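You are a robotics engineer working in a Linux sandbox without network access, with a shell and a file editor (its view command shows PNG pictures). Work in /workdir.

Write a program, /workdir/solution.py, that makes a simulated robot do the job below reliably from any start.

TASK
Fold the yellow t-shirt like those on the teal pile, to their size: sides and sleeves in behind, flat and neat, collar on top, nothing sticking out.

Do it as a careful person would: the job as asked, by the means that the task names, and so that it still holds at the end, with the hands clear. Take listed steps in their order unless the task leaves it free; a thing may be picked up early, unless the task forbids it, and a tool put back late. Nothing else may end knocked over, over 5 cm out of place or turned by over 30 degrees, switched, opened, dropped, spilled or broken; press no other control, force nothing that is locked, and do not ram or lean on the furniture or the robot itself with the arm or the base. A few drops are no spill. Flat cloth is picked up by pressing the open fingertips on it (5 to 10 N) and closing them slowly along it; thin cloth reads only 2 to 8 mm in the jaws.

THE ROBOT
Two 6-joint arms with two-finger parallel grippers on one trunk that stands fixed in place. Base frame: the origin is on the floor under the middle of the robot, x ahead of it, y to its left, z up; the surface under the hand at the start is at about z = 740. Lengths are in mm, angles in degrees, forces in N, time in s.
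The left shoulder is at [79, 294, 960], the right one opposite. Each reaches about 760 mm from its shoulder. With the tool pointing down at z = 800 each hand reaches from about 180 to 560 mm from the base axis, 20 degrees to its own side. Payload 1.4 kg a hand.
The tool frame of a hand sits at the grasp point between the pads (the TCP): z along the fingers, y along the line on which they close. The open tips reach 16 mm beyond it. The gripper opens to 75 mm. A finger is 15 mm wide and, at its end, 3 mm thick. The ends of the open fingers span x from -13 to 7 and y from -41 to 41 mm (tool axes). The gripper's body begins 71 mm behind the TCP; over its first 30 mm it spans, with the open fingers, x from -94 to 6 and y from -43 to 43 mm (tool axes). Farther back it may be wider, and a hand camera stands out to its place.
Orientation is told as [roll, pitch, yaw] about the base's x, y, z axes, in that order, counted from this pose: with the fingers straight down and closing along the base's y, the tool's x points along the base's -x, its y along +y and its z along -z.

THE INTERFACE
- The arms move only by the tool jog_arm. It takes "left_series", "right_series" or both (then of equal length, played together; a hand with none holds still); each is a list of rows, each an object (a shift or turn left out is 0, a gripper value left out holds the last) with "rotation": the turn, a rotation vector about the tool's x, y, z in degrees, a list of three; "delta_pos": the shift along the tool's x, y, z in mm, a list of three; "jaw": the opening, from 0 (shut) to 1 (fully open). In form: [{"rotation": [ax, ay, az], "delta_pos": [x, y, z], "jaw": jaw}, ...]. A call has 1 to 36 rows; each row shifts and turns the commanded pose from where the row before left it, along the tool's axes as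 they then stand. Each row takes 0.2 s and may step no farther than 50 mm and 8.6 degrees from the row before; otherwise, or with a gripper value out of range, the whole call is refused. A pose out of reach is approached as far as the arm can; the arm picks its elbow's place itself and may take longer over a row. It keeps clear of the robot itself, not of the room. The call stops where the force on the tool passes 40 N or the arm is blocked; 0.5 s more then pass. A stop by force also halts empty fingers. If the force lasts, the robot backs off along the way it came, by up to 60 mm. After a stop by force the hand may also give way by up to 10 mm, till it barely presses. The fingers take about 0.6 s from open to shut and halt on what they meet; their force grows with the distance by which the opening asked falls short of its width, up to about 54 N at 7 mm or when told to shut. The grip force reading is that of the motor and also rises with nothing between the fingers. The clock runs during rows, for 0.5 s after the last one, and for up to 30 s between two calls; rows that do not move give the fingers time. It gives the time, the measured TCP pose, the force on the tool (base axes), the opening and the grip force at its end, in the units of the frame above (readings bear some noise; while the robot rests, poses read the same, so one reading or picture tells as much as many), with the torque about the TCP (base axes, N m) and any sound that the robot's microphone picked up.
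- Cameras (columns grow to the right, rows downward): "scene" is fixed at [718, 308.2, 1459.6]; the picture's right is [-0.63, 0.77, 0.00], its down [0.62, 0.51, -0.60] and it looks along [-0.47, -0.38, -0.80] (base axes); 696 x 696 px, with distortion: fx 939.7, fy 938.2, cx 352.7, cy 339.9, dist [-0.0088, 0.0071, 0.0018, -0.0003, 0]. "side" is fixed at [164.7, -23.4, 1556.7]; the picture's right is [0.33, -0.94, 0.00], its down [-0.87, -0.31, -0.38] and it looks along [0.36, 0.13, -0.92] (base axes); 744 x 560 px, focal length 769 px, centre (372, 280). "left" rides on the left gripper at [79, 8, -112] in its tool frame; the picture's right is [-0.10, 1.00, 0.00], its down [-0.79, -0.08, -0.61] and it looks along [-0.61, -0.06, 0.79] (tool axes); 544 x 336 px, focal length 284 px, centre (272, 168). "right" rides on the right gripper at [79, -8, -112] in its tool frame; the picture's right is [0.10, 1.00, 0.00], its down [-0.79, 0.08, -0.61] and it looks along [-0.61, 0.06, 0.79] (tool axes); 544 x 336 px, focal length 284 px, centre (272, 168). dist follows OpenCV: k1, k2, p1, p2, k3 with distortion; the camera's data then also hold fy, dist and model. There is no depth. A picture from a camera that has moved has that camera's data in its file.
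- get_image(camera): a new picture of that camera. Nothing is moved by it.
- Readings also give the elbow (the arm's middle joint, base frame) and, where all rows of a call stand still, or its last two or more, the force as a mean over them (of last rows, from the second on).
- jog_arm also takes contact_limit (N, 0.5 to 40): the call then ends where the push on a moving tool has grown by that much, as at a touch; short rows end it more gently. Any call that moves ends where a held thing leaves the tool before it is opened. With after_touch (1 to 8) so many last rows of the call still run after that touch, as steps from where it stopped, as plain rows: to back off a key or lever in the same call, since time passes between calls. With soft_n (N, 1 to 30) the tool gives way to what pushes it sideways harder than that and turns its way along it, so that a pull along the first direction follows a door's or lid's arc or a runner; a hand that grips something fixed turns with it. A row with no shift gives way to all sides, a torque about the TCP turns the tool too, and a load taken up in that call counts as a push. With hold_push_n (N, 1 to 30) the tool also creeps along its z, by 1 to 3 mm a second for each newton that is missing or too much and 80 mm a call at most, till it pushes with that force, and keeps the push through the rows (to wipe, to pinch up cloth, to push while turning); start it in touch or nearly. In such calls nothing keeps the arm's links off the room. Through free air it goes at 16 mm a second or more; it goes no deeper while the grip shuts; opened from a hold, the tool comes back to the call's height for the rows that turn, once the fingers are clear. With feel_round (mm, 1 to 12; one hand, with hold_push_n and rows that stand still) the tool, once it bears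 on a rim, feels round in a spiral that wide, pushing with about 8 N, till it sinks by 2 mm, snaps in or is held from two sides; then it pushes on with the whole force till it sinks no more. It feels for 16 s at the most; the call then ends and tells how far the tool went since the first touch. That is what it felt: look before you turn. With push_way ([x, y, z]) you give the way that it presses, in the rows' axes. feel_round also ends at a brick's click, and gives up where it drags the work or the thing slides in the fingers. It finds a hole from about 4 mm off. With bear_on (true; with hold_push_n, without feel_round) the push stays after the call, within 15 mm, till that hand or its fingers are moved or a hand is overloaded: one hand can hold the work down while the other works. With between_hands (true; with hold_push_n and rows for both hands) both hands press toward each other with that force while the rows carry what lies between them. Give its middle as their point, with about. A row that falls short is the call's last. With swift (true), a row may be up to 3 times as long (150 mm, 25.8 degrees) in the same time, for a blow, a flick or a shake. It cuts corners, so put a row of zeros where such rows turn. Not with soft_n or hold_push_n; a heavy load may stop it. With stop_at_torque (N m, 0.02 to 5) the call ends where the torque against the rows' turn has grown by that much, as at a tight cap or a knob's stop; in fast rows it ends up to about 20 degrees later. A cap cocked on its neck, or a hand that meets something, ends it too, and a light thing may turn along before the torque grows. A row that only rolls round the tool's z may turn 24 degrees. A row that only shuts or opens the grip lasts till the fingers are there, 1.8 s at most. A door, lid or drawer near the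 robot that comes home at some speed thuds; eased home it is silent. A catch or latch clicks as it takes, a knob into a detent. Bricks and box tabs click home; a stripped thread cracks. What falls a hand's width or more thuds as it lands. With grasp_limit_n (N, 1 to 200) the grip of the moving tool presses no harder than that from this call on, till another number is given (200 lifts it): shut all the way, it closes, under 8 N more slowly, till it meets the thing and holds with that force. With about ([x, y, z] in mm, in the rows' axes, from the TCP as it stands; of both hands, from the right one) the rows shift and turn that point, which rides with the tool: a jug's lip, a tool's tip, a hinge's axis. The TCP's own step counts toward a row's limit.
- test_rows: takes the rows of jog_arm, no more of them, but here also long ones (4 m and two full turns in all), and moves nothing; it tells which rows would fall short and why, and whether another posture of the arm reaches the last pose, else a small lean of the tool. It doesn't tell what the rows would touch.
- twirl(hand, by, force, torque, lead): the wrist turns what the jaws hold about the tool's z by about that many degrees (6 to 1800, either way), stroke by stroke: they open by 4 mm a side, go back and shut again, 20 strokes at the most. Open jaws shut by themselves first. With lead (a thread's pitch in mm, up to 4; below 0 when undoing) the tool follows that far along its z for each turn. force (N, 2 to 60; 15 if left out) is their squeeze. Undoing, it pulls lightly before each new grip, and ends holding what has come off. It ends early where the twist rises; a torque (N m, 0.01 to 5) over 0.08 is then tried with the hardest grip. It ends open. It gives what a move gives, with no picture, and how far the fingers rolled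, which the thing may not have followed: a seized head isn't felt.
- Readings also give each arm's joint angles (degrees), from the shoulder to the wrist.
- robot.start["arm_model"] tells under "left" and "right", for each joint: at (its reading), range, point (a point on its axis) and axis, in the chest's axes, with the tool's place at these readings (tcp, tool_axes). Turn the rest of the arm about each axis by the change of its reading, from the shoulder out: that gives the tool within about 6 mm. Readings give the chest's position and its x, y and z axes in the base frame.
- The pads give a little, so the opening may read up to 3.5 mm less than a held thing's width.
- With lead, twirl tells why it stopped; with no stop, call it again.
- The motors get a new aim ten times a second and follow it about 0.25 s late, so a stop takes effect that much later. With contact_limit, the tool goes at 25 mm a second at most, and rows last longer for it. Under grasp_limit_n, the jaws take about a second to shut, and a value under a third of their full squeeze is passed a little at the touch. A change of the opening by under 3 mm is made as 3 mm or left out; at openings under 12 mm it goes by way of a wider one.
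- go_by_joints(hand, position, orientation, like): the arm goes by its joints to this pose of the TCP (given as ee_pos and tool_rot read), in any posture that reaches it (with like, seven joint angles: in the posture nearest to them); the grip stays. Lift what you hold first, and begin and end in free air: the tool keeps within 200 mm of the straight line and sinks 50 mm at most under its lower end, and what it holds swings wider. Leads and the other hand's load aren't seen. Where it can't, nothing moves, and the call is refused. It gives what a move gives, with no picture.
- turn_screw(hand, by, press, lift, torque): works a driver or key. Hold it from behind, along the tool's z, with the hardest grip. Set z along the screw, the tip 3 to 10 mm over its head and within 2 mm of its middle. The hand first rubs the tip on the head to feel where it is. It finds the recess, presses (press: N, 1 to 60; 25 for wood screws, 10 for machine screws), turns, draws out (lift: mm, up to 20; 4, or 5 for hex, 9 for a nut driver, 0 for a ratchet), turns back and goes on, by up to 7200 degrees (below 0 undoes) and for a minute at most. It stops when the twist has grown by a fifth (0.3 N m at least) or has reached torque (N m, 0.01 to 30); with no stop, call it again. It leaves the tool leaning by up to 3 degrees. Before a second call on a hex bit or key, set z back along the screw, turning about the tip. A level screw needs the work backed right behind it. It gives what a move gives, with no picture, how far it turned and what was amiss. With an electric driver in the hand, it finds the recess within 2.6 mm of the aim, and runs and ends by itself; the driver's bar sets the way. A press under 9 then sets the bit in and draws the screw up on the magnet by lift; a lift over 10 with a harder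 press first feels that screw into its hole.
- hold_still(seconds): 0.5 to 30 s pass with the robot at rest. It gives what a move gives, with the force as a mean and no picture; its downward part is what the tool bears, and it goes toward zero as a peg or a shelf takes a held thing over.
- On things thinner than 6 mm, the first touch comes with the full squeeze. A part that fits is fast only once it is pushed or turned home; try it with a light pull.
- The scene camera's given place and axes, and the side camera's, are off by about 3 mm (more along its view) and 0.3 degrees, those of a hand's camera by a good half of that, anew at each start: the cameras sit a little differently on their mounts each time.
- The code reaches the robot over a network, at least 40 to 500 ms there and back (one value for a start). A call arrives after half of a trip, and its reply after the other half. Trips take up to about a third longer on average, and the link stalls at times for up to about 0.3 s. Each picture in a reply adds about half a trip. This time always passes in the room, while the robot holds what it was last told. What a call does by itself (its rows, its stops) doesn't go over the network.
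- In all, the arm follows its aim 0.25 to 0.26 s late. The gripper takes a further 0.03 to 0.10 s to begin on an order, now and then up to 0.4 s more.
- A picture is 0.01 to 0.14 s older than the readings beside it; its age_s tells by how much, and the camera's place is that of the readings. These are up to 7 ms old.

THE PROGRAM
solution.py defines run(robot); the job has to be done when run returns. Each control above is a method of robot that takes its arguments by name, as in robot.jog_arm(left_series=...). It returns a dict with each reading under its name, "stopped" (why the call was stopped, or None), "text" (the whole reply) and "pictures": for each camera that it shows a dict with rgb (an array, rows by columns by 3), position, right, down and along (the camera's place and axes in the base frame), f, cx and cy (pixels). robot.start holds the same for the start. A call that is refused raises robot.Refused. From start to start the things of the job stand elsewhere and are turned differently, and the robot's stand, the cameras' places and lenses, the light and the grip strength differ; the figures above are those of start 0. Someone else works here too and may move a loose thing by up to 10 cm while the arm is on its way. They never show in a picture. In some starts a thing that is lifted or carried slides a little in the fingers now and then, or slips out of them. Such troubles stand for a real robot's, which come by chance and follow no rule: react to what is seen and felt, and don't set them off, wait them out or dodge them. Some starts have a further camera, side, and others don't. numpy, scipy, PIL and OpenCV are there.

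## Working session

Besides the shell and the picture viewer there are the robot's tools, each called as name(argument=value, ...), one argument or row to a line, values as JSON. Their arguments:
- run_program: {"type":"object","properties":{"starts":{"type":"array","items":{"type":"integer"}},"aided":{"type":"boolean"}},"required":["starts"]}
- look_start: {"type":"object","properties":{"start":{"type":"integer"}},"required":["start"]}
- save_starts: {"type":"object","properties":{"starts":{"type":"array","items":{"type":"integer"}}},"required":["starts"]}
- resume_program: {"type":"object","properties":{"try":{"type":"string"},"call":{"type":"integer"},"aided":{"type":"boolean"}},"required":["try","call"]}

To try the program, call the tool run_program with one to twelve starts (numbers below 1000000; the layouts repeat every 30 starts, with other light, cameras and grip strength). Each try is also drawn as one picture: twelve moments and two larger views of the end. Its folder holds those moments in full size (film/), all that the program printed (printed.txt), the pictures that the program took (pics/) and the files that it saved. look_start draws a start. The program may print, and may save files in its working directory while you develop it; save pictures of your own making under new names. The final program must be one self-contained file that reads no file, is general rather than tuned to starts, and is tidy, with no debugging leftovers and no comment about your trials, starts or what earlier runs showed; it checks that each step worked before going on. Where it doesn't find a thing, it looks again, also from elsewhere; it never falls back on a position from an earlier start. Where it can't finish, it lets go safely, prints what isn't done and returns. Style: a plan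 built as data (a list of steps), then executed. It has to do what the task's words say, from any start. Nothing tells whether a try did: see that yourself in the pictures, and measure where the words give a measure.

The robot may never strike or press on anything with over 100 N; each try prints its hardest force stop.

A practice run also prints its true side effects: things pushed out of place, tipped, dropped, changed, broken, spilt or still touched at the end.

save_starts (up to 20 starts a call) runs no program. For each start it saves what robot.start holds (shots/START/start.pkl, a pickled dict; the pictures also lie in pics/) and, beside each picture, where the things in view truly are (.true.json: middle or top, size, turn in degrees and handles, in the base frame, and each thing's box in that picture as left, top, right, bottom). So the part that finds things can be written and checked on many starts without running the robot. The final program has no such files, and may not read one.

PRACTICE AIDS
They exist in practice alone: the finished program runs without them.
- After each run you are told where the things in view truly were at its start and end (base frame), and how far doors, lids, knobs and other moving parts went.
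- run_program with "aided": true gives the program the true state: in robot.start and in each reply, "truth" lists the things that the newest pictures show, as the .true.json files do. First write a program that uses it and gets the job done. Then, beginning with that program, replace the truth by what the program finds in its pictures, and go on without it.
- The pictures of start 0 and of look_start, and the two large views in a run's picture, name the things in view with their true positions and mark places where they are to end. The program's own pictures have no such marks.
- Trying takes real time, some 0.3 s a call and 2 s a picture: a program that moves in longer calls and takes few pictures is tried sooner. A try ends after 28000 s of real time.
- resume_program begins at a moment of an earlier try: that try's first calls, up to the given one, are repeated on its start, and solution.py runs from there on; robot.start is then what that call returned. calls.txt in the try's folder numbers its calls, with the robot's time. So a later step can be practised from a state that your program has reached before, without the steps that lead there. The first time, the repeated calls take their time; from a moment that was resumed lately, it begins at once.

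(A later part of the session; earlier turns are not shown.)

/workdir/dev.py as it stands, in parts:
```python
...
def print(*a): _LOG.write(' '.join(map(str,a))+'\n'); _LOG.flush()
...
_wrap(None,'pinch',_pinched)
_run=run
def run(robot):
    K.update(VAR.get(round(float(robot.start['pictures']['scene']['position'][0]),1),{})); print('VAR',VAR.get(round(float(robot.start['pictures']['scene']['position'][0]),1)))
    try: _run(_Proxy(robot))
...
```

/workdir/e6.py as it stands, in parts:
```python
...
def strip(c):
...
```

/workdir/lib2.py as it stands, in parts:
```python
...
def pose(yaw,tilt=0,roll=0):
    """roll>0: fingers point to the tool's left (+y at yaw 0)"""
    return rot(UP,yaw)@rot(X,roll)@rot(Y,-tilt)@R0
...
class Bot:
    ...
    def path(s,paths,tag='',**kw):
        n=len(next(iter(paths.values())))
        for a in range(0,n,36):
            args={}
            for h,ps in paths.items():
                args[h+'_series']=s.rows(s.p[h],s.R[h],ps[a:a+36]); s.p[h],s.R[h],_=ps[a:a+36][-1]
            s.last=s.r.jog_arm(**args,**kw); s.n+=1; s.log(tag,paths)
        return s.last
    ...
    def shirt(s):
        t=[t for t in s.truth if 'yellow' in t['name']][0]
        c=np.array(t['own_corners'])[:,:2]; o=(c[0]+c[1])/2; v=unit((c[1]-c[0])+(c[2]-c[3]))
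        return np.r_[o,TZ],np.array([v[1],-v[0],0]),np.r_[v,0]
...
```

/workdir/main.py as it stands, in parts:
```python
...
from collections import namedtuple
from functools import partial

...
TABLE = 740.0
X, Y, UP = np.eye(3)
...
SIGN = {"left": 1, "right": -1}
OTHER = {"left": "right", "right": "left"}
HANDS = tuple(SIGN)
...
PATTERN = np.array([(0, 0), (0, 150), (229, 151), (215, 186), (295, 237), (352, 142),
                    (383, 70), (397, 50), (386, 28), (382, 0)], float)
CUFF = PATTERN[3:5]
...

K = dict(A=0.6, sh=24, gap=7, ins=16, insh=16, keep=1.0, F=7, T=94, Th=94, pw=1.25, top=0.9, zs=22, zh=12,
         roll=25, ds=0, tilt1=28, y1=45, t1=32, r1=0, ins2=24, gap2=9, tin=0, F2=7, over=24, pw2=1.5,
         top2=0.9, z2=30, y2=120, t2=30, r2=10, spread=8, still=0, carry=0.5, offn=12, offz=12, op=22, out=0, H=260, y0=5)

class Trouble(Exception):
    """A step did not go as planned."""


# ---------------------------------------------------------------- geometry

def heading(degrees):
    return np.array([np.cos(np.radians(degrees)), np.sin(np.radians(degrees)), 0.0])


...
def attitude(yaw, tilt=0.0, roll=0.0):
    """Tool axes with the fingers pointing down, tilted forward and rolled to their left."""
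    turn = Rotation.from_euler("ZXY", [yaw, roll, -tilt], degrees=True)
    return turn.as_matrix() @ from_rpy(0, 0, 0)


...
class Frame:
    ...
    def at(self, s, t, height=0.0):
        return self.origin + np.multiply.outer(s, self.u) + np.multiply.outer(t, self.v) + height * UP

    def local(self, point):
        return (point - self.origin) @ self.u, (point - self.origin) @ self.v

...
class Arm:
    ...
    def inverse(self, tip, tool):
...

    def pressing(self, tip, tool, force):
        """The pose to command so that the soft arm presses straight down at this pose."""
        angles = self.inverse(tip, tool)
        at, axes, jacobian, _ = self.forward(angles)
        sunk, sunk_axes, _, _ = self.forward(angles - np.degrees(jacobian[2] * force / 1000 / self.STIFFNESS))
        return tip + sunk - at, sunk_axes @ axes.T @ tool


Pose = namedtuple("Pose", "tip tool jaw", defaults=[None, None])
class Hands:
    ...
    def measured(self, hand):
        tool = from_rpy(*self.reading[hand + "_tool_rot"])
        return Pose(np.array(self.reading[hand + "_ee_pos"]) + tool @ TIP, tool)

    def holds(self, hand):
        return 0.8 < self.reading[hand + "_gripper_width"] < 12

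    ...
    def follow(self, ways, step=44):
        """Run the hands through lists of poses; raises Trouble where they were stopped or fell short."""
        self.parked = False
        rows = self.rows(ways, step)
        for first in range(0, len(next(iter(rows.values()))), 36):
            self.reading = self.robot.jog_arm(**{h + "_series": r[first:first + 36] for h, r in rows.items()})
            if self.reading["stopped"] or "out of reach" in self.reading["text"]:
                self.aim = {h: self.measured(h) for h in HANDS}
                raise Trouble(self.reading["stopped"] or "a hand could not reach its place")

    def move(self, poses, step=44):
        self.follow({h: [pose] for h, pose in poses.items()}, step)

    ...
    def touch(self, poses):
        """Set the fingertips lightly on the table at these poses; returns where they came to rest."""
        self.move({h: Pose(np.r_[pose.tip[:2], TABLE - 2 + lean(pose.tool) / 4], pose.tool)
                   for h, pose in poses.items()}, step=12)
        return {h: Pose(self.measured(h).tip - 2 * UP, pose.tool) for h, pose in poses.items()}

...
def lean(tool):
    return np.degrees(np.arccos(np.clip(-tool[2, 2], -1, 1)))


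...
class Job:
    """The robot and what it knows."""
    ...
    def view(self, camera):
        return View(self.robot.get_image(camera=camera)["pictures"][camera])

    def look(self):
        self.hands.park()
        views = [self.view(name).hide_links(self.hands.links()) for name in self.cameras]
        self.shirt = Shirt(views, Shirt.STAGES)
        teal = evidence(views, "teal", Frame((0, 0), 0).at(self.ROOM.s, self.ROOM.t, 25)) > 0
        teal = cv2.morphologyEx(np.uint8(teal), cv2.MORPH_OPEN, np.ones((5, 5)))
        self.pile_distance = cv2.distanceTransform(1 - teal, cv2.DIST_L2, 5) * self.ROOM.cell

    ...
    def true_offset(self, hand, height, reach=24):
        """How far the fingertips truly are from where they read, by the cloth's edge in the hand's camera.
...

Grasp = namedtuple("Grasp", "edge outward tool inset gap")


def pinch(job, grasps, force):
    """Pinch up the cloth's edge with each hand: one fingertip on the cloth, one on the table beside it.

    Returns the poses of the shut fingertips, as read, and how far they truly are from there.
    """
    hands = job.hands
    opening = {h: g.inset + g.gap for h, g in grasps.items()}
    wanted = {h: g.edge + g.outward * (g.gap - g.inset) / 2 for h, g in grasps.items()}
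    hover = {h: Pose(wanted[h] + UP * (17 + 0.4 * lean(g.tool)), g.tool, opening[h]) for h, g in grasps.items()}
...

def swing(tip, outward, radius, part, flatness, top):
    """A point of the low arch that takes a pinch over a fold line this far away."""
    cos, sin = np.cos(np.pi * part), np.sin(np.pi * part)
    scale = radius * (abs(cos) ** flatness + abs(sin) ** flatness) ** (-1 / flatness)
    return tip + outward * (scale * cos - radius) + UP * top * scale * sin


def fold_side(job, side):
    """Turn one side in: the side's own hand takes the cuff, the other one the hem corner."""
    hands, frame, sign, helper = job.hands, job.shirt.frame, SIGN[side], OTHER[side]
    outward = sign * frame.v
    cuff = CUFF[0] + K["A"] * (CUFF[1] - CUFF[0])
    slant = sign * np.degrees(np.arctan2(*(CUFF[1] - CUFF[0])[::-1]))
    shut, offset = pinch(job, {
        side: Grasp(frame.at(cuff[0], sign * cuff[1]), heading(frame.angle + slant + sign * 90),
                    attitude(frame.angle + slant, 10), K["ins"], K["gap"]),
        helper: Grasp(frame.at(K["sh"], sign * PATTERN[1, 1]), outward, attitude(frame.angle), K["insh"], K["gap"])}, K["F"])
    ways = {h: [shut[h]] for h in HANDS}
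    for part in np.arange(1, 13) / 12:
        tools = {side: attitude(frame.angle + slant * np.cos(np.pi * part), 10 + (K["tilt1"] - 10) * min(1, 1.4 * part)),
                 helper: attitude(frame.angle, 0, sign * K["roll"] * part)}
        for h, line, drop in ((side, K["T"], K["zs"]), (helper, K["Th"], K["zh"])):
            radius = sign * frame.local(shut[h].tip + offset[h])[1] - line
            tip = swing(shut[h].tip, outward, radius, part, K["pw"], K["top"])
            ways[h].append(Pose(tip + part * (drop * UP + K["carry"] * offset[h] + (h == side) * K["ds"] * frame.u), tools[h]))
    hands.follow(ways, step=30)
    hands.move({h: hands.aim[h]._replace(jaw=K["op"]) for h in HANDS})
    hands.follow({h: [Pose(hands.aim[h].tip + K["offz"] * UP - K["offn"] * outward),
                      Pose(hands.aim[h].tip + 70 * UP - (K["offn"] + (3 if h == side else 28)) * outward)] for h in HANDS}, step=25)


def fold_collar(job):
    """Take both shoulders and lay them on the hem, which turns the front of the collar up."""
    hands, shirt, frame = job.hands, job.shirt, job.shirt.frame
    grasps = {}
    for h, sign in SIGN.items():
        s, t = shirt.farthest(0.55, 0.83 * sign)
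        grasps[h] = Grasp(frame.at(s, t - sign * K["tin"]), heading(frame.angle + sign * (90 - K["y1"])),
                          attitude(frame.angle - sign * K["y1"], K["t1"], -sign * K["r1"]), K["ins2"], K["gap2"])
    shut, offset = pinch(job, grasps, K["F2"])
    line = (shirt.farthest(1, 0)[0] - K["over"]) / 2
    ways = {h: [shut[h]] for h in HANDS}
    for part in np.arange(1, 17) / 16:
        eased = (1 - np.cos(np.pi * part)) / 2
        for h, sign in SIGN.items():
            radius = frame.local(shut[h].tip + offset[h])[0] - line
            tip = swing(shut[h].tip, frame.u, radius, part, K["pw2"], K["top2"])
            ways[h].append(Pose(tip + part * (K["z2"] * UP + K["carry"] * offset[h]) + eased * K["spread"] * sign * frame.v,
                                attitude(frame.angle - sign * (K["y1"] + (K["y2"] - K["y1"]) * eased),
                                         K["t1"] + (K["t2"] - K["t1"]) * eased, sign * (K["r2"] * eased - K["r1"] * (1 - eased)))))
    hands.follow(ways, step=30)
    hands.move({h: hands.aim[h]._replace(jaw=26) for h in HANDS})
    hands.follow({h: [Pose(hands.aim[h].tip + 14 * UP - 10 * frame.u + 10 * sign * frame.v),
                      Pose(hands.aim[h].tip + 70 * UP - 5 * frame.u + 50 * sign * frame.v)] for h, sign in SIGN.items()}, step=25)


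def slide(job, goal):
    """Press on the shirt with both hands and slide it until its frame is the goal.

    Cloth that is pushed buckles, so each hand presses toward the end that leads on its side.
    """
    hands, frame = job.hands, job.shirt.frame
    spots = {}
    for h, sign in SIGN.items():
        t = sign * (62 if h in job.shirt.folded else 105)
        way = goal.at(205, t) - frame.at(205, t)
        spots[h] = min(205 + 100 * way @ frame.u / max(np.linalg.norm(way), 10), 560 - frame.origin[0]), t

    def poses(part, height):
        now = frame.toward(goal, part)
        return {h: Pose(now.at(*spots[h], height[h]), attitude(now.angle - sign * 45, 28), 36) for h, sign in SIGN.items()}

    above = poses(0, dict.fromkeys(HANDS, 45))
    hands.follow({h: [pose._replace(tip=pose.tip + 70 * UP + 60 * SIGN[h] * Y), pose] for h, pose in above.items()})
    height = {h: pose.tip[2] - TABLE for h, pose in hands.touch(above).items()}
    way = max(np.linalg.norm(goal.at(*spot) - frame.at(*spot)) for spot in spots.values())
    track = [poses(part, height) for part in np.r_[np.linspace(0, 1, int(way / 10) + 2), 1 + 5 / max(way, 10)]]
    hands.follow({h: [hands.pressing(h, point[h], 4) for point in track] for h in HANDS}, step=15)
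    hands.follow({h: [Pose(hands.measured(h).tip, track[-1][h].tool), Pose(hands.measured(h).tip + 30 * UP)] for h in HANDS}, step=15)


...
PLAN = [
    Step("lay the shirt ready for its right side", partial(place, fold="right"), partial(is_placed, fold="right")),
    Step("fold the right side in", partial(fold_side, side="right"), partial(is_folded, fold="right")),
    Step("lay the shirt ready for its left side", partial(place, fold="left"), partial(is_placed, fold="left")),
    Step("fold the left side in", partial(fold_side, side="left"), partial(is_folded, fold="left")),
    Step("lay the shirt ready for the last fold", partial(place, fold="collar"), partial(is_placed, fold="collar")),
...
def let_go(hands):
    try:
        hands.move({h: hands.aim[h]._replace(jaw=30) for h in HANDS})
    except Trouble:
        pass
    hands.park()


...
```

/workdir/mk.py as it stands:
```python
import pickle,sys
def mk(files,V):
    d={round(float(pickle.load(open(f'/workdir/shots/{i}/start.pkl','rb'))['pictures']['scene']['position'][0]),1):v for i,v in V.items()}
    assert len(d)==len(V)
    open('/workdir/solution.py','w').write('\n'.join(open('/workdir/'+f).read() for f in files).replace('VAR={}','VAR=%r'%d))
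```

View /workdir/view/z.png

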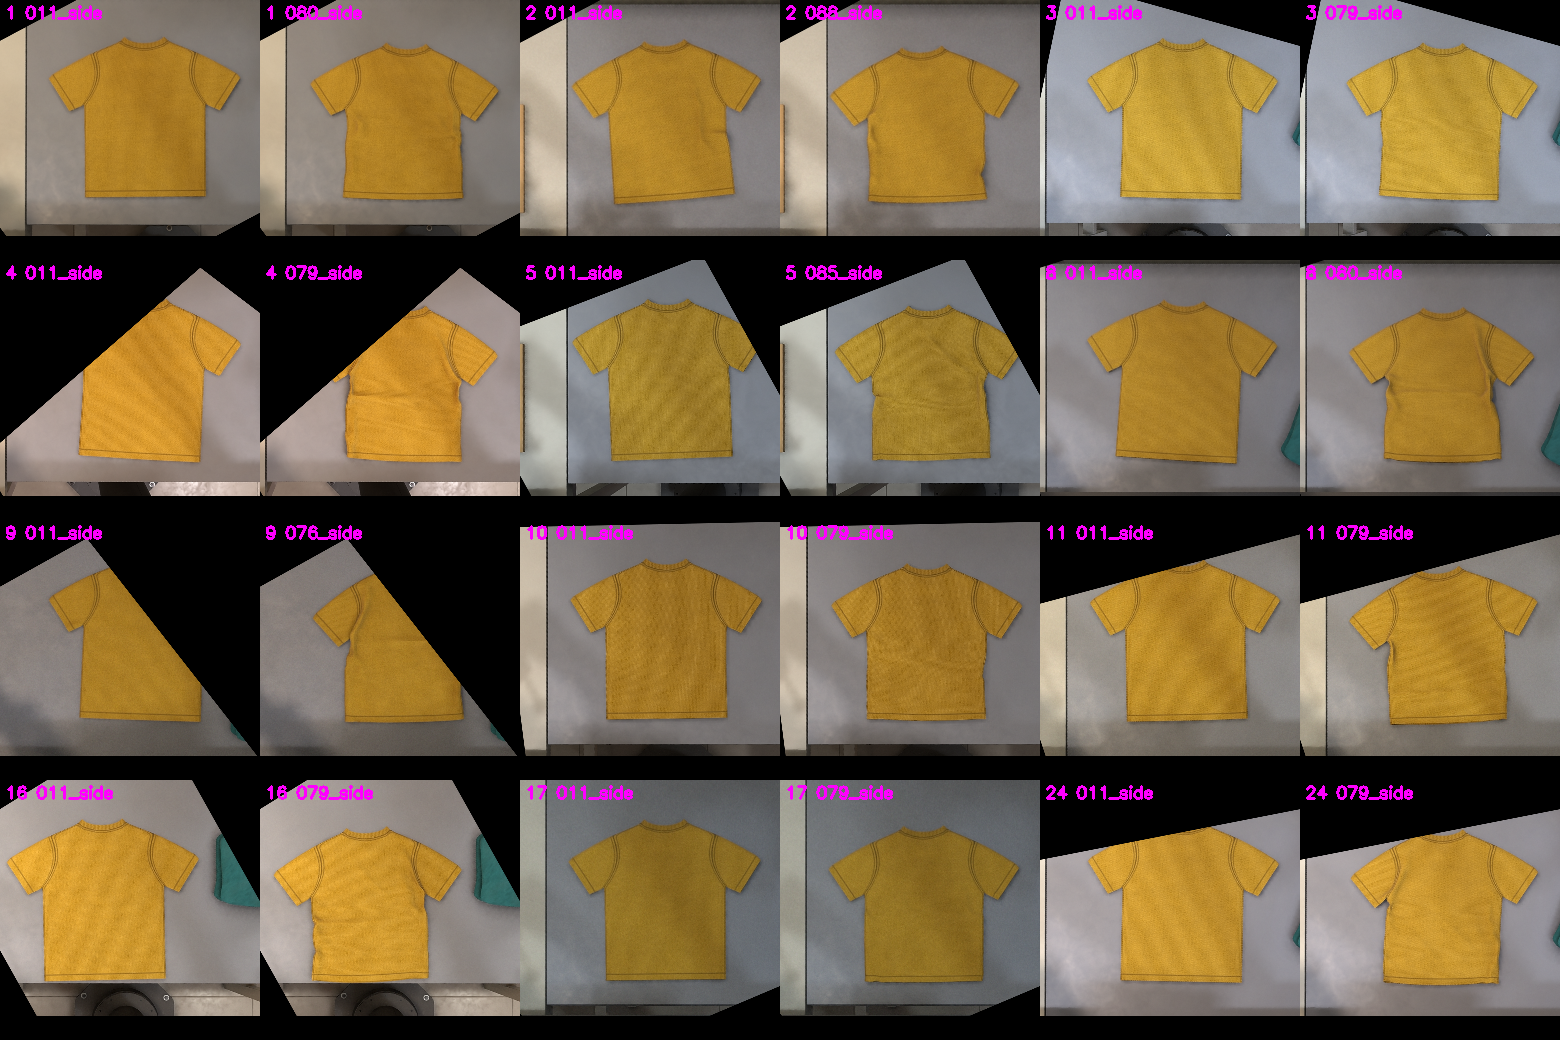

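```bash
cd /workdir && python3 - <<'E'
s=open('main.py').read()
a=s.index('def pinch(job, grasps, force):'); b=s.index('def swing(')
s=s[:a]+'''def pinch_middle(grasp):
    return grasp.edge + grasp.outward * (grasp.gap - grasp.inset) / 2


def set_down(job, grasps):
    """Set the open fingertips astride the cloth's edge, guided by the hands' cameras.

    Returns the poses at which they rest, as read, and how far they truly are from there.
    """
    hands = job.hands
    hover = {h: Pose(pinch_middle(g) + UP * (17 + 0.4 * lean(g.tool) + g.height), g.tool, g.inset + g.gap) for h, g in grasps.items()}
    hands.follow({h: [pose._replace(tip=pose.tip + 25 * UP), pose] for h, pose in hover.items()})
    offset = {h: job.true_offset(h, hands.measured(h).tip[2] - TABLE - 4 - lean(g.tool) / 6) for h, g in grasps.items()}
    for attempt in range(3):
        aims = {h: Pose(np.r_[(hands.aim[h].tip + pinch_middle(g) - offset[h] - hands.measured(h).tip)[:2], hover[h].tip[2]], g.tool)
                for h, g in grasps.items()}
        hands.follow({h: [Pose(np.r_[hands.aim[h].tip[:2], aim.tip[2]]), aim] for h, aim in aims.items()})
        rest = hands.touch(aims)
        offset = {h: job.true_offset(h, 1 + lean(g.tool) / 9) for h, g in grasps.items()}
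        miss = {h: (rest[h].tip + offset[h] - pinch_middle(g)) * (1, 1, 0) for h, g in grasps.items()}
        if all(abs(miss[h] @ g.outward) < 4.5 and np.linalg.norm(miss[h]) < 8 for h, g in grasps.items()):
            break
    return rest, offset


def pinch(job, grasps, force):
    """Pinch up the cloth's edge with each hand: the inner fingertip holds, the outer one gathers.

    Returns the poses of the shut fingertips, as read, and how far they truly are from there.
    """
    hands, offsets = job.hands, {}
    hands.move({h: Pose(pinch_middle(g) + 125 * UP + 90 * SIGN[h] * Y, g.tool, g.inset + g.gap) for h, g in grasps.items()})
    empty = grasps
    for _ in range(3):
        rest, offset = set_down(job, empty)
        offsets.update(offset)
        ways = {}
        for h, g in empty.items():
            opening = g.inset + g.gap
            ways[h] = [hands.pressing(h, Pose(rest[h].tip - g.outward * K["keep"] * (opening - max(w, 5)) / 2, g.tool, w), force)
                       for w in np.r_[opening, np.linspace(opening, 0, 11), 0]]
        with suppress(Slipped):
            hands.follow(ways)
        hands.move({h: Pose(hands.measured(h).tip - UP, g.tool) for h, g in empty.items()})
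        empty = {h: g._replace(inset=g.inset + 7) for h, g in grasps.items() if not hands.holds(h)}
        if not empty:
            return {h: Pose(hands.measured(h).tip, g.tool) for h, g in grasps.items()}, offsets
        hands.follow({h: [Pose(hands.aim[h].tip + 8 * UP, jaw=20), Pose(hands.aim[h].tip + 30 * UP)] for h in empty})
    raise Trouble("the pinch missed the cloth")


'''+s[b:]
a=s.index('def fold_side(job, side):'); b=s.index('def fold_collar(')
s=s[:a]+'''def lay_down(hands, ways_off):
    """Open the fingers and draw them out along the given ways, so that the tucks unroll."""
    hands.move({h: hands.aim[h]._replace(jaw=K["op"]) for h in ways_off})
    hands.follow({h: [Pose(hands.aim[h].tip + K["offn"] * way + K["offz"] * UP), Pose(hands.aim[h].tip + (K["offn"] + 10) * way + 70 * UP)]
                  for h, way in ways_off.items()}, step=20)


def fold_side(job, side):
    """Turn one side in: the side's own hand takes the cuff, the other one the hem corner."""
    K.update(K.get(side, {}))
    hands, frame, sign, helper = job.hands, job.shirt.frame, SIGN[side], OTHER[side]
    outward = sign * frame.v
    cuff = CUFF[0] + K["A"] * (CUFF[1] - CUFF[0])
    slant = sign * np.degrees(np.arctan2(*(CUFF[1] - CUFF[0])[::-1]))
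    shut, offset = pinch(job, {
        side: Grasp(frame.at(cuff[0], sign * cuff[1]), heading(frame.angle + slant + sign * 90),
                    attitude(frame.angle + slant, 10), K["ins"], K["gap"]),
        helper: Grasp(frame.at(K["sh"], sign * PATTERN[1, 1]), outward, attitude(frame.angle), K["insh"], K["gaph"])}, K["F"])
    ways = {h: [] for h in HANDS}
    for part in np.arange(1, 13) / 12:
        tools = {helper: attitude(frame.angle, 0, sign * K["roll"] * part)}
        for h, line, drop in ((side, K["T"], K["zs"]), (helper, K["Th"], K["zh"])):
            radius = sign * frame.local(shut[h].tip + offset[h])[1] - line
            tip = swing(shut[h].tip, outward, radius, part, K["pw"], K["top"])
            tip += part * (drop * UP + K["carry"] * offset[h] + (h == side) * K["ds"] * frame.u)
            yaw = frame.angle + slant * np.cos(np.pi * part)
            tools[side] = hands.arm[side].reaching(tip, yaw, 10 + (K["tilt1"] - 10) * min(1, 1.4 * part)) if h == side else tools[side]
            ways[h].append(Pose(tip, tools[h]))
    hands.follow({h: w[:6] for h, w in ways.items()}, step=30)
    if K.get("film"): job.view("scene")
    hands.follow({h: w[6:] for h, w in ways.items()}, step=30)
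    if K.get("film"): job.view("scene")
    if K["sroll"]:
        lay_down(hands, {helper: -outward})
        hands.move({helper: Pose(np.array([280, -sign * 260, 860]), attitude(0))})
        end = hands.aim[side]
        hands.move({side: Pose(end.tip - K["more"] * outward, Rotation.from_rotvec(sign * K["sroll"] * heading(yaw), degrees=True).as_matrix() @ end.tool)})
        if K.get("film"): job.view("scene")
        lay_down(hands, {side: heading(yaw - sign * 90)})
    else:
        lay_down(hands, {helper: -outward, side: heading(yaw - sign * 90)})


'''+s[b:]
s=s.replace('''Grasp = namedtuple("Grasp", "edge outward tool inset gap")''','''Grasp = namedtuple("Grasp", "edge outward tool inset gap height", defaults=[0])''')
s=s.replace('''    """A step did not go as planned."""
''','''    """A step did not go as planned."""


class Slipped(Trouble):
    """The cloth left the fingers."""
''')
s=s.replace('from functools import partial','from contextlib import suppress\nfrom functools import partial')
s=s.replace('''                raise Trouble(self.reading["stopped"] or "a hand could not reach its place")''','''                why = self.reading["stopped"] or "a hand could not reach its place"
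                raise (Slipped if "left the tool" in why else Trouble)(why)''')
s=s.replace('''    def pressing(self, tip, tool, force):
        """The pose to command''','''    def reaching(self, tip, yaw, tilt):
        """Tool axes for this fingertip place, tilted more if the elbow would be too straight."""
        while tilt < 45 and self.inverse(tip, attitude(yaw, tilt))[2] < 40:
            tilt += 2
        return attitude(yaw, tilt)

    def pressing(self, tip, tool, force):
        """The pose to command''')
s=s.replace("self.pile_distance = cv2.distanceTransform(1 - teal, cv2.DIST_L2, 5) * self.ROOM.cell","self.pile_distance = np.minimum(cv2.distanceTransform(1 - teal, cv2.DIST_L2, 5), 250) * self.ROOM.cell")
s=s.replace("1 + 5 / max(way, 10)]]","1.06 + 4 / max(way, 10)]]")
a=s.index('K = dict('); b=s.index('class Trouble')
s=s[:a]+'''K = dict(A=0.6, sh=22, gap=7, gaph=7, ins=32, insh=33, keep=1.0, F=7, T=92, Th=90, pw=1.25, top=0.9, zs=22, zh=16,
         roll=35, ds=0, tilt1=28, y1=45, t1=32, r1=0, ins2=36, gap2=7, tin=0, F2=7, over=24, pw2=1.5,
         top2=0.9, z2=30, y2=120, t2=30, r2=10, spread=8, carry=0.5, offn=25, offz=8, op=22, H=260, y0=5,
         sroll=0, more=0)


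'''+s[b:]
open('main.py','w').write(s)
d=open('dev.py').read()
d=d.replace("_run=run\n","_run=run\n_K0=dict(K)\n")
open('dev.py','w').write(d)
E
cat > e8.py <<'E'
def _run(robot):
    job=Job(robot); job.look()
    for step in PLAN[:4]:
        if step.done(job): continue
        try: step.act(job)
        except Trouble as e: print('TROUBLE',e); let_go(job.hands)
        job.look()
E
python3 - <<'E'
import sys; sys.path.insert(0,'/workdir')
from mk import mk
V={12:dict(ins=16,film=1),42:dict(ins=32,film=1),72:dict(ins=16,sroll=35,film=1),102:dict(ins=32,sroll=35,film=1),
   162:dict(ins=32,A=0.8,roll=45),192:dict(ins=32,A=0.8,sroll=35,roll=45),222:dict(ins=32,pw=1.0,top=0.7,roll=25),252:dict(ins=32,pw=2,top=1.0,sroll=35,Th=84),
   282:dict(ins=24,A=0.45,sroll=35,insh=30),312:dict(ins=40,gap=-4,sroll=35,insh=42,gaph=-4,Th=84),342:dict(ins=32,T=84,Th=84,keep=0),10:dict(ins=32,T=84,sroll=35,more=10,keep=0)}
mk(['main.py','dev.py','e8.py'],V)
E
python3 -c "import ast;ast.parse(open('/workdir/solution.py').read())"
```

```text
(no output)
```

run_program(
  starts=[12,42,72,102,162,192,222,252,282,312,342,10],
  aided=true,
)

```text
start 12: the program ran to its end; ended at 83 s after 48 calls; force stops 0; side effects: none; picture: runs/016_start12/film.png
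truly, at the start (base frame, mm): yellow t-shirt middle [458.0, 43.0, 742.0], its own corners (two of the hem, then the upper outer ends) [[253.0, -108.0, 742.0], [252.0, 193.0, 742.0], [558.0, 274.0, 743.0], [560.0, -187.0, 743.0]], the middle of its top edge [638.0, 44.0, 742.0], 100% lying open; folded teal t-shirt middle [454.0, -393.0, 770.0], turned -81.0 degrees; folded teal t-shirt middle [459.0, -384.0, 750.0], turned -83.0 degrees
truly, at the end (base frame, mm): yellow t-shirt middle [453.0, -2.0, 745.0], its own corners (two of the hem, then the upper outer ends) [[252.0, -136.0, 742.0], [258.0, 91.0, 755.0], [524.0, 109.0, 779.0], [516.0, -130.0, 766.0]], the middle of its top edge [634.0, -1.0, 742.0], 84% lying open; glazed lid middle [414.0, 545.0, 758.0], turned 0.0 degrees; folded teal t-shirt middle [454.0, -393.0, 770.0], turned -81.0 degrees; folded teal t-shirt middle [459.0, -384.0, 750.0], turned -83.0 degrees; short divider middle [414.0, 725.0, 770.0], turned 0.0 degrees; divider rack middle [414.0, 725.0, 753.0], turned -90.0 degrees; short divider middle [414.0, 757.0, 770.0], turned 0.0 degrees

start 42: the program ran to its end; ended at 84 s after 45 calls; force stops 0; side effects: none; picture: runs/016_start42/film.png
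truly, at the start (base frame, mm): yellow t-shirt middle [458.0, 43.0, 742.0], its own corners (two of the hem, then the upper outer ends) [[253.0, -108.0, 742.0], [252.0, 193.0, 742.0], [558.0, 274.0, 743.0], [560.0, -187.0, 743.0]], the middle of its top edge [638.0, 44.0, 742.0], 100% lying open; folded teal t-shirt middle [454.0, -393.0, 770.0], turned -81.0 degrees; folded teal t-shirt middle [459.0, -384.0, 750.0], turned -83.0 degrees
truly, at the end (base frame, mm): yellow t-shirt middle [454.0, 27.0, 746.0], its own corners (two of the hem, then the upper outer ends) [[259.0, -30.0, 750.0], [257.0, 78.0, 757.0], [532.0, 67.0, 775.0], [541.0, 70.0, 751.0]], the middle of its top edge [634.0, 13.0, 742.0], 64% lying open; glazed lid middle [414.0, 545.0, 758.0], turned 0.0 degrees; folded teal t-shirt middle [454.0, -393.0, 770.0], turned -81.0 degrees; folded teal t-shirt middle [459.0, -384.0, 750.0], turned -83.0 degrees; short divider middle [414.0, 725.0, 770.0], turned 0.0 degrees; divider rack middle [414.0, 725.0, 753.0], turned -90.0 degrees; short divider middle [414.0, 757.0, 770.0], turned 0.0 degrees

start 72: the program ran to its end; ended at 57 s after 40 calls; force stops 0; side effects: none; picture: runs/016_start72/film.png
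truly, at the start (base frame, mm): yellow t-shirt middle [458.0, 43.0, 742.0], its own corners (two of the hem, then the upper outer ends) [[253.0, -108.0, 742.0], [252.0, 193.0, 742.0], [558.0, 274.0, 743.0], [560.0, -187.0, 743.0]], the middle of its top edge [638.0, 44.0, 742.0], 100% lying open; folded teal t-shirt middle [454.0, -393.0, 770.0], turned -81.0 degrees; folded teal t-shirt middle [459.0, -384.0, 750.0], turned -83.0 degrees
truly, at the end (base frame, mm): yellow t-shirt middle [454.0, 4.0, 747.0], its own corners (two of the hem, then the upper outer ends) [[256.0, -96.0, 752.0], [257.0, 85.0, 761.0], [569.0, 98.0, 764.0], [523.0, -105.0, 772.0]], the middle of its top edge [635.0, 9.0, 742.0], 75% lying open; glazed lid middle [414.0, 545.0, 758.0], turned 0.0 degrees; folded teal t-shirt middle [454.0, -393.0, 770.0], turned -81.0 degrees; folded teal t-shirt middle [459.0, -384.0, 750.0], turned -83.0 degrees

start 102: the program ran to its end; ended at 81 s after 49 calls; force stops 0; side effects: none; picture: runs/016_start102/film.png
truly, at the start (base frame, mm): yellow t-shirt middle [458.0, 43.0, 742.0], its own corners (two of the hem, then the upper outer ends) [[253.0, -108.0, 742.0], [252.0, 193.0, 742.0], [558.0, 274.0, 743.0], [560.0, -187.0, 743.0]], the middle of its top edge [638.0, 44.0, 742.0], 100% lying open; folded teal t-shirt middle [454.0, -393.0, 770.0], turned -81.0 degrees; folded teal t-shirt middle [459.0, -384.0, 750.0], turned -83.0 degrees; glazed lid middle [414.0, 545.0, 758.0], turned 0.0 degrees
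truly, at the end (base frame, mm): yellow t-shirt middle [451.0, -11.0, 747.0], its own corners (two of the hem, then the upper outer ends) [[251.0, -92.0, 759.0], [250.0, 14.0, 758.0], [548.0, -35.0, 777.0], [552.0, -103.0, 756.0]], the middle of its top edge [630.0, 13.0, 742.0], 59% lying open; glazed lid middle [414.0, 545.0, 758.0], turned 0.0 degrees; folded teal t-shirt middle [454.0, -393.0, 770.0], turned -81.0 degrees; folded teal t-shirt middle [459.0, -384.0, 750.0], turned -83.0 degrees; short divider middle [414.0, 725.0, 770.0], turned 0.0 degrees; divider rack middle [414.0, 725.0, 753.0], turned -90.0 degrees; short divider middle [414.0, 757.0, 770.0], turned 0.0 degrees

start 162: the program ran to its end; ended at 76 s after 44 calls; force stops 0; side effects: none; picture: runs/016_start162/film.png
truly, at the start (base frame, mm): yellow t-shirt middle [458.0, 43.0, 742.0], its own corners (two of the hem, then the upper outer ends) [[253.0, -108.0, 742.0], [252.0, 193.0, 742.0], [558.0, 274.0, 743.0], [560.0, -187.0, 743.0]], the middle of its top edge [638.0, 44.0, 742.0], 100% lying open; folded teal t-shirt middle [454.0, -393.0, 770.0], turned -81.0 degrees; folded teal t-shirt middle [459.0, -384.0, 750.0], turned -83.0 degrees
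truly, at the end (base frame, mm): yellow t-shirt middle [454.0, 15.0, 747.0], its own corners (two of the hem, then the upper outer ends) [[258.0, -20.0, 750.0], [262.0, 42.0, 754.0], [555.0, -39.0, 758.0], [544.0, 63.0, 755.0]], the middle of its top edge [632.0, 18.0, 742.0], 55% lying open; glazed lid middle [414.0, 545.0, 758.0], turned 0.0 degrees; folded teal t-shirt middle [454.0, -393.0, 770.0], turned -81.0 degrees; folded teal t-shirt middle [459.0, -384.0, 750.0], turned -83.0 degrees; short divider middle [414.0, 725.0, 770.0], turned 0.0 degrees; divider rack middle [414.0, 725.0, 753.0], turned -90.0 degrees; short divider middle [414.0, 757.0, 770.0], turned 0.0 degrees

start 192: the program ran to its end; ended at 96 s after 64 calls; force stops 0; side effects: none; picture: runs/016_start192/film.png
truly, at the start (base frame, mm): yellow t-shirt middle [458.0, 43.0, 742.0], its own corners (two of the hem, then the upper outer ends) [[253.0, -108.0, 742.0], [252.0, 193.0, 742.0], [558.0, 274.0, 743.0], [560.0, -187.0, 743.0]], the middle of its top edge [638.0, 44.0, 742.0], 100% lying open; folded teal t-shirt middle [454.0, -393.0, 770.0], turned -81.0 degrees; folded teal t-shirt middle [459.0, -384.0, 750.0], turned -83.0 degrees
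truly, at the end (base frame, mm): yellow t-shirt middle [454.0, 3.0, 747.0], its own corners (two of the hem, then the upper outer ends) [[258.0, -27.0, 750.0], [259.0, 40.0, 754.0], [551.0, -58.0, 758.0], [542.0, 48.0, 757.0]], the middle of its top edge [633.0, 1.0, 742.0], 52% lying open; glazed lid middle [414.0, 545.0, 758.0], turned 0.0 degrees; folded teal t-shirt middle [454.0, -393.0, 770.0], turned -81.0 degrees; folded teal t-shirt middle [459.0, -384.0, 750.0], turned -83.0 degrees

start 222: the program ran to its end; ended at 83 s after 51 calls; force stops 0; side effects: none; picture: runs/016_start222/film.png
truly, at the start (base frame, mm): yellow t-shirt middle [458.0, 43.0, 742.0], its own corners (two of the hem, then the upper outer ends) [[253.0, -108.0, 742.0], [252.0, 193.0, 742.0], [558.0, 274.0, 743.0], [560.0, -187.0, 743.0]], the middle of its top edge [638.0, 44.0, 742.0], 100% lying open; folded teal t-shirt middle [454.0, -393.0, 770.0], turned -81.0 degrees; folded teal t-shirt middle [459.0, -384.0, 750.0], turned -83.0 degrees
truly, at the end (base frame, mm): yellow t-shirt middle [453.0, 8.0, 747.0], its own corners (two of the hem, then the upper outer ends) [[256.0, -21.0, 750.0], [260.0, 45.0, 753.0], [550.0, -37.0, 761.0], [540.0, 54.0, 753.0]], the middle of its top edge [631.0, 5.0, 742.0], 53% lying open; glazed lid middle [414.0, 545.0, 758.0], turned 0.0 degrees; folded teal t-shirt middle [454.0, -393.0, 770.0], turned -81.0 degrees; folded teal t-shirt middle [459.0, -384.0, 750.0], turned -83.0 degrees

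start 252: the program ran to its end; ended at 97 s after 59 calls; force stops 0; side effects: none; picture: runs/016_start252/film.png
truly, at the start (base frame, mm): yellow t-shirt middle [458.0, 43.0, 742.0], its own corners (two of the hem, then the upper outer ends) [[253.0, -108.0, 742.0], [252.0, 193.0, 742.0], [558.0, 274.0, 743.0], [560.0, -187.0, 743.0]], the middle of its top edge [638.0, 44.0, 742.0], 100% lying open; folded teal t-shirt middle [454.0, -393.0, 770.0], turned -81.0 degrees; folded teal t-shirt middle [459.0, -384.0, 750.0], turned -83.0 degrees; glazed lid middle [414.0, 545.0, 758.0], turned 0.0 degrees
truly, at the end (base frame, mm): yellow t-shirt middle [457.0, 8.0, 748.0], its own corners (two of the hem, then the upper outer ends) [[259.0, -11.0, 750.0], [265.0, 39.0, 757.0], [551.0, -48.0, 757.0], [530.0, 59.0, 752.0]], the middle of its top edge [636.0, -2.0, 742.0], 52% lying open; glazed lid middle [414.0, 545.0, 758.0], turned 0.0 degrees; folded teal t-shirt middle [454.0, -393.0, 770.0], turned -81.0 degrees; folded teal t-shirt middle [459.0, -384.0, 750.0], turned -83.0 degrees; short divider middle [414.0, 725.0, 770.0], turned 0.0 degrees; divider rack middle [414.0, 725.0, 753.0], turned -90.0 degrees; short divider middle [414.0, 757.0, 770.0], turned 0.0 degrees

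start 282: the program ran to its end; ended at 82 s after 52 calls; force stops 0; side effects: none; picture: runs/016_start282/film.png
truly, at the start (base frame, mm): yellow t-shirt middle [458.0, 43.0, 742.0], its own corners (two of the hem, then the upper outer ends) [[253.0, -108.0, 742.0], [252.0, 193.0, 742.0], [558.0, 274.0, 743.0], [560.0, -187.0, 743.0]], the middle of its top edge [638.0, 44.0, 742.0], 100% lying open; folded teal t-shirt middle [454.0, -393.0, 770.0], turned -81.0 degrees; folded teal t-shirt middle [459.0, -384.0, 750.0], turned -83.0 degrees
truly, at the end (base frame, mm): yellow t-shirt middle [456.0, 9.0, 747.0], its own corners (two of the hem, then the upper outer ends) [[261.0, -25.0, 750.0], [258.0, 44.0, 754.0], [549.0, -41.0, 762.0], [546.0, 60.0, 753.0]], the middle of its top edge [635.0, 11.0, 742.0], 54% lying open; glazed lid middle [414.0, 545.0, 758.0], turned 0.0 degrees; folded teal t-shirt middle [454.0, -393.0, 770.0], turned -81.0 degrees; folded teal t-shirt middle [459.0, -384.0, 750.0], turned -83.0 degrees

start 312: the program ran to its end; ended at 100 s after 59 calls; force stops 0; side effects: none; picture: runs/016_start312/film.png
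truly, at the start (base frame, mm): yellow t-shirt middle [458.0, 43.0, 742.0], its own corners (two of the hem, then the upper outer ends) [[253.0, -108.0, 742.0], [252.0, 193.0, 742.0], [558.0, 274.0, 743.0], [560.0, -187.0, 743.0]], the middle of its top edge [638.0, 44.0, 742.0], 100% lying open; folded teal t-shirt middle [454.0, -393.0, 770.0], turned -81.0 degrees; folded teal t-shirt middle [459.0, -384.0, 750.0], turned -83.0 degrees
truly, at the end (base frame, mm): yellow t-shirt middle [456.0, 11.0, 748.0], its own corners (two of the hem, then the upper outer ends) [[256.0, -14.0, 756.0], [259.0, 27.0, 756.0], [563.0, -15.0, 785.0], [566.0, 42.0, 753.0]], the middle of its top edge [633.0, 11.0, 742.0], 52% lying open; glazed lid middle [414.0, 545.0, 758.0], turned 0.0 degrees; folded teal t-shirt middle [454.0, -393.0, 770.0], turned -81.0 degrees; folded teal t-shirt middle [459.0, -384.0, 750.0], turned -83.0 degrees

start 342: the program ran to its end; ended at 86 s after 51 calls; force stops 0; side effects: none; picture: runs/016_start342/film.png
truly, at the start (base frame, mm): yellow t-shirt middle [458.0, 43.0, 742.0], its own corners (two of the hem, then the upper outer ends) [[253.0, -108.0, 742.0], [252.0, 193.0, 742.0], [558.0, 274.0, 743.0], [560.0, -187.0, 743.0]], the middle of its top edge [638.0, 44.0, 742.0], 100% lying open; folded teal t-shirt middle [454.0, -393.0, 770.0], turned -81.0 degrees; folded teal t-shirt middle [459.0, -384.0, 750.0], turned -83.0 degrees
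truly, at the end (base frame, mm): yellow t-shirt middle [452.0, 6.0, 747.0], its own corners (two of the hem, then the upper outer ends) [[256.0, -13.0, 751.0], [256.0, 23.0, 757.0], [544.0, -56.0, 768.0], [543.0, 73.0, 753.0]], the middle of its top edge [631.0, 5.0, 742.0], 50% lying open; glazed lid middle [414.0, 545.0, 758.0], turned 0.0 degrees; folded teal t-shirt middle [454.0, -393.0, 770.0], turned -81.0 degrees; folded teal t-shirt middle [459.0, -384.0, 750.0], turned -83.0 degrees

start 10: the program ran to its end; ended at 87 s after 58 calls; force stops 0; side effects: none; picture: runs/016_start10/film.png
truly, at the start (base frame, mm): yellow t-shirt middle [504.0, -48.0, 742.0], its own corners (two of the hem, then the upper outer ends) [[300.0, -200.0, 742.0], [298.0, 102.0, 742.0], [604.0, 183.0, 743.0], [606.0, -278.0, 743.0]], the middle of its top edge [684.0, -47.0, 742.0], 100% lying open; folded teal t-shirt middle [452.0, -461.0, 770.0], turned -88.0 degrees; folded teal t-shirt middle [458.0, -456.0, 750.0], turned -91.0 degrees
truly, at the end (base frame, mm): yellow t-shirt middle [449.0, 46.0, 746.0], its own corners (two of the hem, then the upper outer ends) [[246.0, 16.0, 750.0], [256.0, 120.0, 760.0], [509.0, 203.0, 744.0], [540.0, 111.0, 753.0]], the middle of its top edge [629.0, 11.0, 742.0], 66% lying open; glazed lid middle [414.0, 495.0, 758.0], turned 0.0 degrees; folded teal t-shirt middle [452.0, -461.0, 770.0], turned -88.0 degrees; folded teal t-shirt middle [458.0, -456.0, 750.0], turned -91.0 degrees; short divider middle [414.0, 675.0, 770.0], turned 0.0 degrees; divider rack middle [414.0, 675.0, 753.0], turned -90.0 degrees; short divider middle [414.0, 707.0, 770.0], turned 0.0 degrees
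```

```bash
cd /workdir && cat > sm.py <<'E'
import sys,glob,re
for r in sorted(glob.glob('runs/'+sys.argv[1]+'*'),key=lambda r:int(re.search(r'start(\d+)',r)[1])):
    out=[]
    for l in open(r+'/log.txt'):
        l=l.strip()
        if l.startswith('VAR'): out.append(l[4:].replace("'","").replace(': ','='))
        elif 'LOOK' in l:
            m=re.search(r'LOOK \((.*?)\) (\[.*?\]) (\S+) seen (\S+) like (\S+) L (\[.*?\]) R (\[.*?\]) s (\S+) (\S+) rect (.*)',l)
            st=''.join(x.strip(" '")[:1] for x in m[1].split(','))
            out.append((f"\n    {st}:{m[2]}{m[3]} k{m[5]} L{m[6]} R{m[7]} {m[10]}" if len(st)>=int(sys.argv[2]) else f"{st}:{m[2]}{m[3]}").replace('.0,',',').replace('.0]',']').replace(', ',','))
        elif 'TRUTH' in l: top=l.split()[3]
        elif l.startswith('PINCHED'): out.append('P'+'/'.join(re.findall(r"', (\S+?),",l)))
        elif l.startswith('SLID'): out.append('slid')
        elif '!!' in l or 'TROUBLE' in l or 'Not done' in l or 'Error' in l or not l.startswith('['): out.append('<'+l.replace('; the commanded pose is now the measured one','')[:90]+'>')
        if 'LOOK' in l and 'top' in dir() and len(st)>=int(sys.argv[2]): out.append('top'+top[:-2])
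    print(re.search(r'start(\d+)',r)[1],' '.join(out))
E
python3 sm.py 016 1; python3 ms.py 016 -s side -i -2 -1 -w 300 -c 6 -b 220 700 -240 240
```

```text
10 {ins=32, T=84, sroll=35, more=10, keep=0} :[297,-51]0.3 slid :[260,3]-0.3 P3.6/3.4 <!! right hand out of reach, approached as far as the arm can: row 2 (row 2: the arm is str> <TROUBLE a hand could not reach its place> <!! right hand out of reach, approached as far as the arm can: row 2 (row 2: the arm is str> <!! right hand out of reach, approached as far as the arm can: row 1 (row 1: the arm can't > <!! right hand out of reach, approached as far as the arm can: row 1 (row 1: the arm can't > 
    r:[255,-3]1.0 k0.865 L[136,137,176,220,133] R[77,75,67,66,67] [394,292] top761 P1.8/2.3 <!! stopped in row 8 (left hand): the arm was blocked (arm near the other arm)> <TROUBLE stopped in row 8 (left hand): the arm was blocked (arm near the other arm)> 
    lr:[244,41]0.3 k0.863 L[93,93,105,135,95] R[93,96,93,92,91] [394,252] top769
12 {ins=16, film=1} :[253,42]0.3 slid :[259,11]-0.3 P1.8/2.3 <!! left hand out of reach, approached as far as the arm can: row 6 (row 6: the arm would m> <TROUBLE a hand could not reach its place> :[255,8]0.0 slid :[255,3]-1.0 P1.8/4.4 <!! left hand out of reach, approached as far as the arm can: row 7 (row 7: the arm would m> <TROUBLE a hand could not reach its place> 
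    l:[249,25]2.3 k0.873 L[95,97,93,90,81] R[163,172,177,180,163] [275,394] top779
42 {ins=32, film=1} :[255,43]0.3 slid :[259,11]0.3 P3.2/2.2 
    r:[256,5]0.7 k0.944 L[144,145,183,229,141] R[87,84,83,83,81] [394,312] top764 P2.7/4.0 <!! left hand out of reach, approached as far as the arm can: row 8 (row 8: the arm would m> <TROUBLE a hand could not reach its place> 
    lr:[252,21]1.7 k0.874 L[94,100,108,113,110] R[100,97,95,94,91] [393,207] top775
72 {ins=16, sroll=35, film=1} :[254,47]0.3 slid :[259,10]0.3 P2.1/2.3 <!! left hand out of reach, approached as far as the arm can: row 8 (row 8: the arm would m> <!! right hand out of reach, approached as far as the arm can: row 8 (row 8: the arm would > <TROUBLE a hand could not reach its place> 
    r:[255,-3]-0.3 k0.879 L[155,157,201,239,150] R[114,115,121,114,98] [393,367] top772 P1.6/3.0 <!! left hand out of reach, approached as far as the arm can: row 7 (row 7: the arm would m> <!! right hand out of reach, approached as far as the arm can: row 7 (row 7: the arm would > <TROUBLE a hand could not reach its place> 
    l:[251,36]0.7 k0.896 L[84,88,89,87,84] R[148,151,159,150,134] [392,249] top774
102 {ins=32, sroll=35, film=1} :[258,41]0.3 slid :[260,12]0.0 P3.0/2.4 <!! left hand out of reach, approached as far as the arm can: row 8 (row 8: the arm would m> <!! right hand out of reach, approached as far as the arm can: row 8 (row 8: the arm would > <TROUBLE a hand could not reach its place> 
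    r:[256,-1]-0.7 k0.891 L[156,156,197,240,153] R[116,118,113,116,91] [395,360] top784 P3.3/3.3 
    lr:[251,-19]1.7 k0.920 L[98,95,92,88,87] R[91,97,95,99,76] [193,393] top783
162 {ins=32, A=0.8, roll=45} :[257,41]0.3 slid :[261,11]0.0 P3.1/2.3 
    r:[259,5]0.3 k0.967 L[148,147,186,230,142] R[89,89,85,86,86] [394,319] top766 P2.9/2.3 
    lr:[252,11]0.7 k0.911 L[84,83,82,82,82] R[81,84,82,82,81] [168,391] top766
192 {ins=32, A=0.8, sroll=35, roll=45} :[253,42]0.3 slid :[260,12]0.0 P3.5/2.2 <!! right hand out of reach, approached as far as the arm can: row 3 (row 3: the arm is str> <TROUBLE a hand could not reach its place> <!! right hand out of reach, approached as far as the arm can: row 2 (row 2: the arm is str> <!! right hand out of reach, approached as far as the arm can: row 1 (row 1: the arm is str> 
    r:[256,8]0.0 k0.942 L[144,144,184,227,140] R[83,85,83,83,81] [393,312] top767 slid 
    r:[254,5]-1.3 k0.935 L[147,145,182,222,135] R[83,85,83,83,81] [392,310] top765 P2.8/2.5 <!! left hand out of reach, approached as far as the arm can: row 1 (row 1: the arm can't t> <!! left hand out of reach, approached as far as the arm can: row 2 (row 2: joint 3 at its > 
    lr:[248,9]-1.3 k0.891 L[83,82,81,81,80] R[81,83,80,79,76] [166,389] top767
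222 {ins=32, pw=1.0, top=0.7, roll=25} :[258,43]0.3 slid :[260,10]0.3 P3.5/2.9 
    r:[256,9]-0.3 k0.945 L[144,144,184,228,141] R[82,85,83,83,83] [394,314] top760 slid 
    r:[257,5]-0.7 k0.938 L[147,144,181,222,137] R[81,86,83,83,84] [393,313] top758 P2.9/2.4 
    lr:[251,12]-0.7 k0.918 L[83,84,82,85,85] R[80,86,83,83,81] [391,170] top764
252 {ins=32, pw=2, top=1.0, sroll=35, Th=84} :[253,39]0.3 slid :[261,14]-0.7 P2.8/2.5 
    r:[259,13]0.3 k0.931 L[143,141,178,222,133] R[78,83,84,83,81] [308,399] top772 slid 
    r:[260,3]-0.7 k0.920 L[147,142,180,216,127] R[77,83,82,81,77] [308,398] top772 P2.8/2.8 
    lr:[256,14]-2.3 k0.874 L[71,77,79,80,79] R[80,81,80,75,71] [401,160] top770
282 {ins=24, A=0.45, sroll=35, insh=30} :[255,43]0.3 slid :[261,10]0.0 P3.1/2.3 
    r:[256,6]0.3 k0.952 L[144,144,185,228,141] R[82,85,84,85,85] [317,393] top764 P2.3/2.0 
    lr:[252,8]0.7 k0.909 L[82,83,81,82,81] R[80,84,82,82,81] [168,391] top775
312 {ins=40, gap=-4, sroll=35, insh=42, gaph=-4, Th=84} :[254,40]0.0 slid :[260,13]0.0 P2.9/2.9 
    r:[257,10]-0.7 k0.945 L[145,145,184,229,141] R[84,86,84,84,78] [393,313] top775 slid 
    r:[257,5]-0.7 k0.935 L[147,145,183,222,136] R[83,86,85,83,76] [394,312] top775 P3.2/3.5 
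    lr:[250,10]-0.3 k0.871 L[77,79,80,82,77] R[78,81,81,79,73] [390,163] top785
342 {ins=32, T=84, Th=84, keep=0} :[255,42]0.0 slid :[261,13]-0.3 P3.2/2.6 
    r:[255,12]-0.3 k0.921 L[140,140,181,224,137] R[78,82,81,81,80] [393,307] top765 slid 
    r:[256,6]-1.3 k0.912 L[144,142,180,219,133] R[75,81,80,80,79] [394,306] top764 P2.6/2.6 
    lr:[248,7]-0.7 k0.837 L[75,78,78,75,75] R[73,76,74,73,71] [154,392] top769
```

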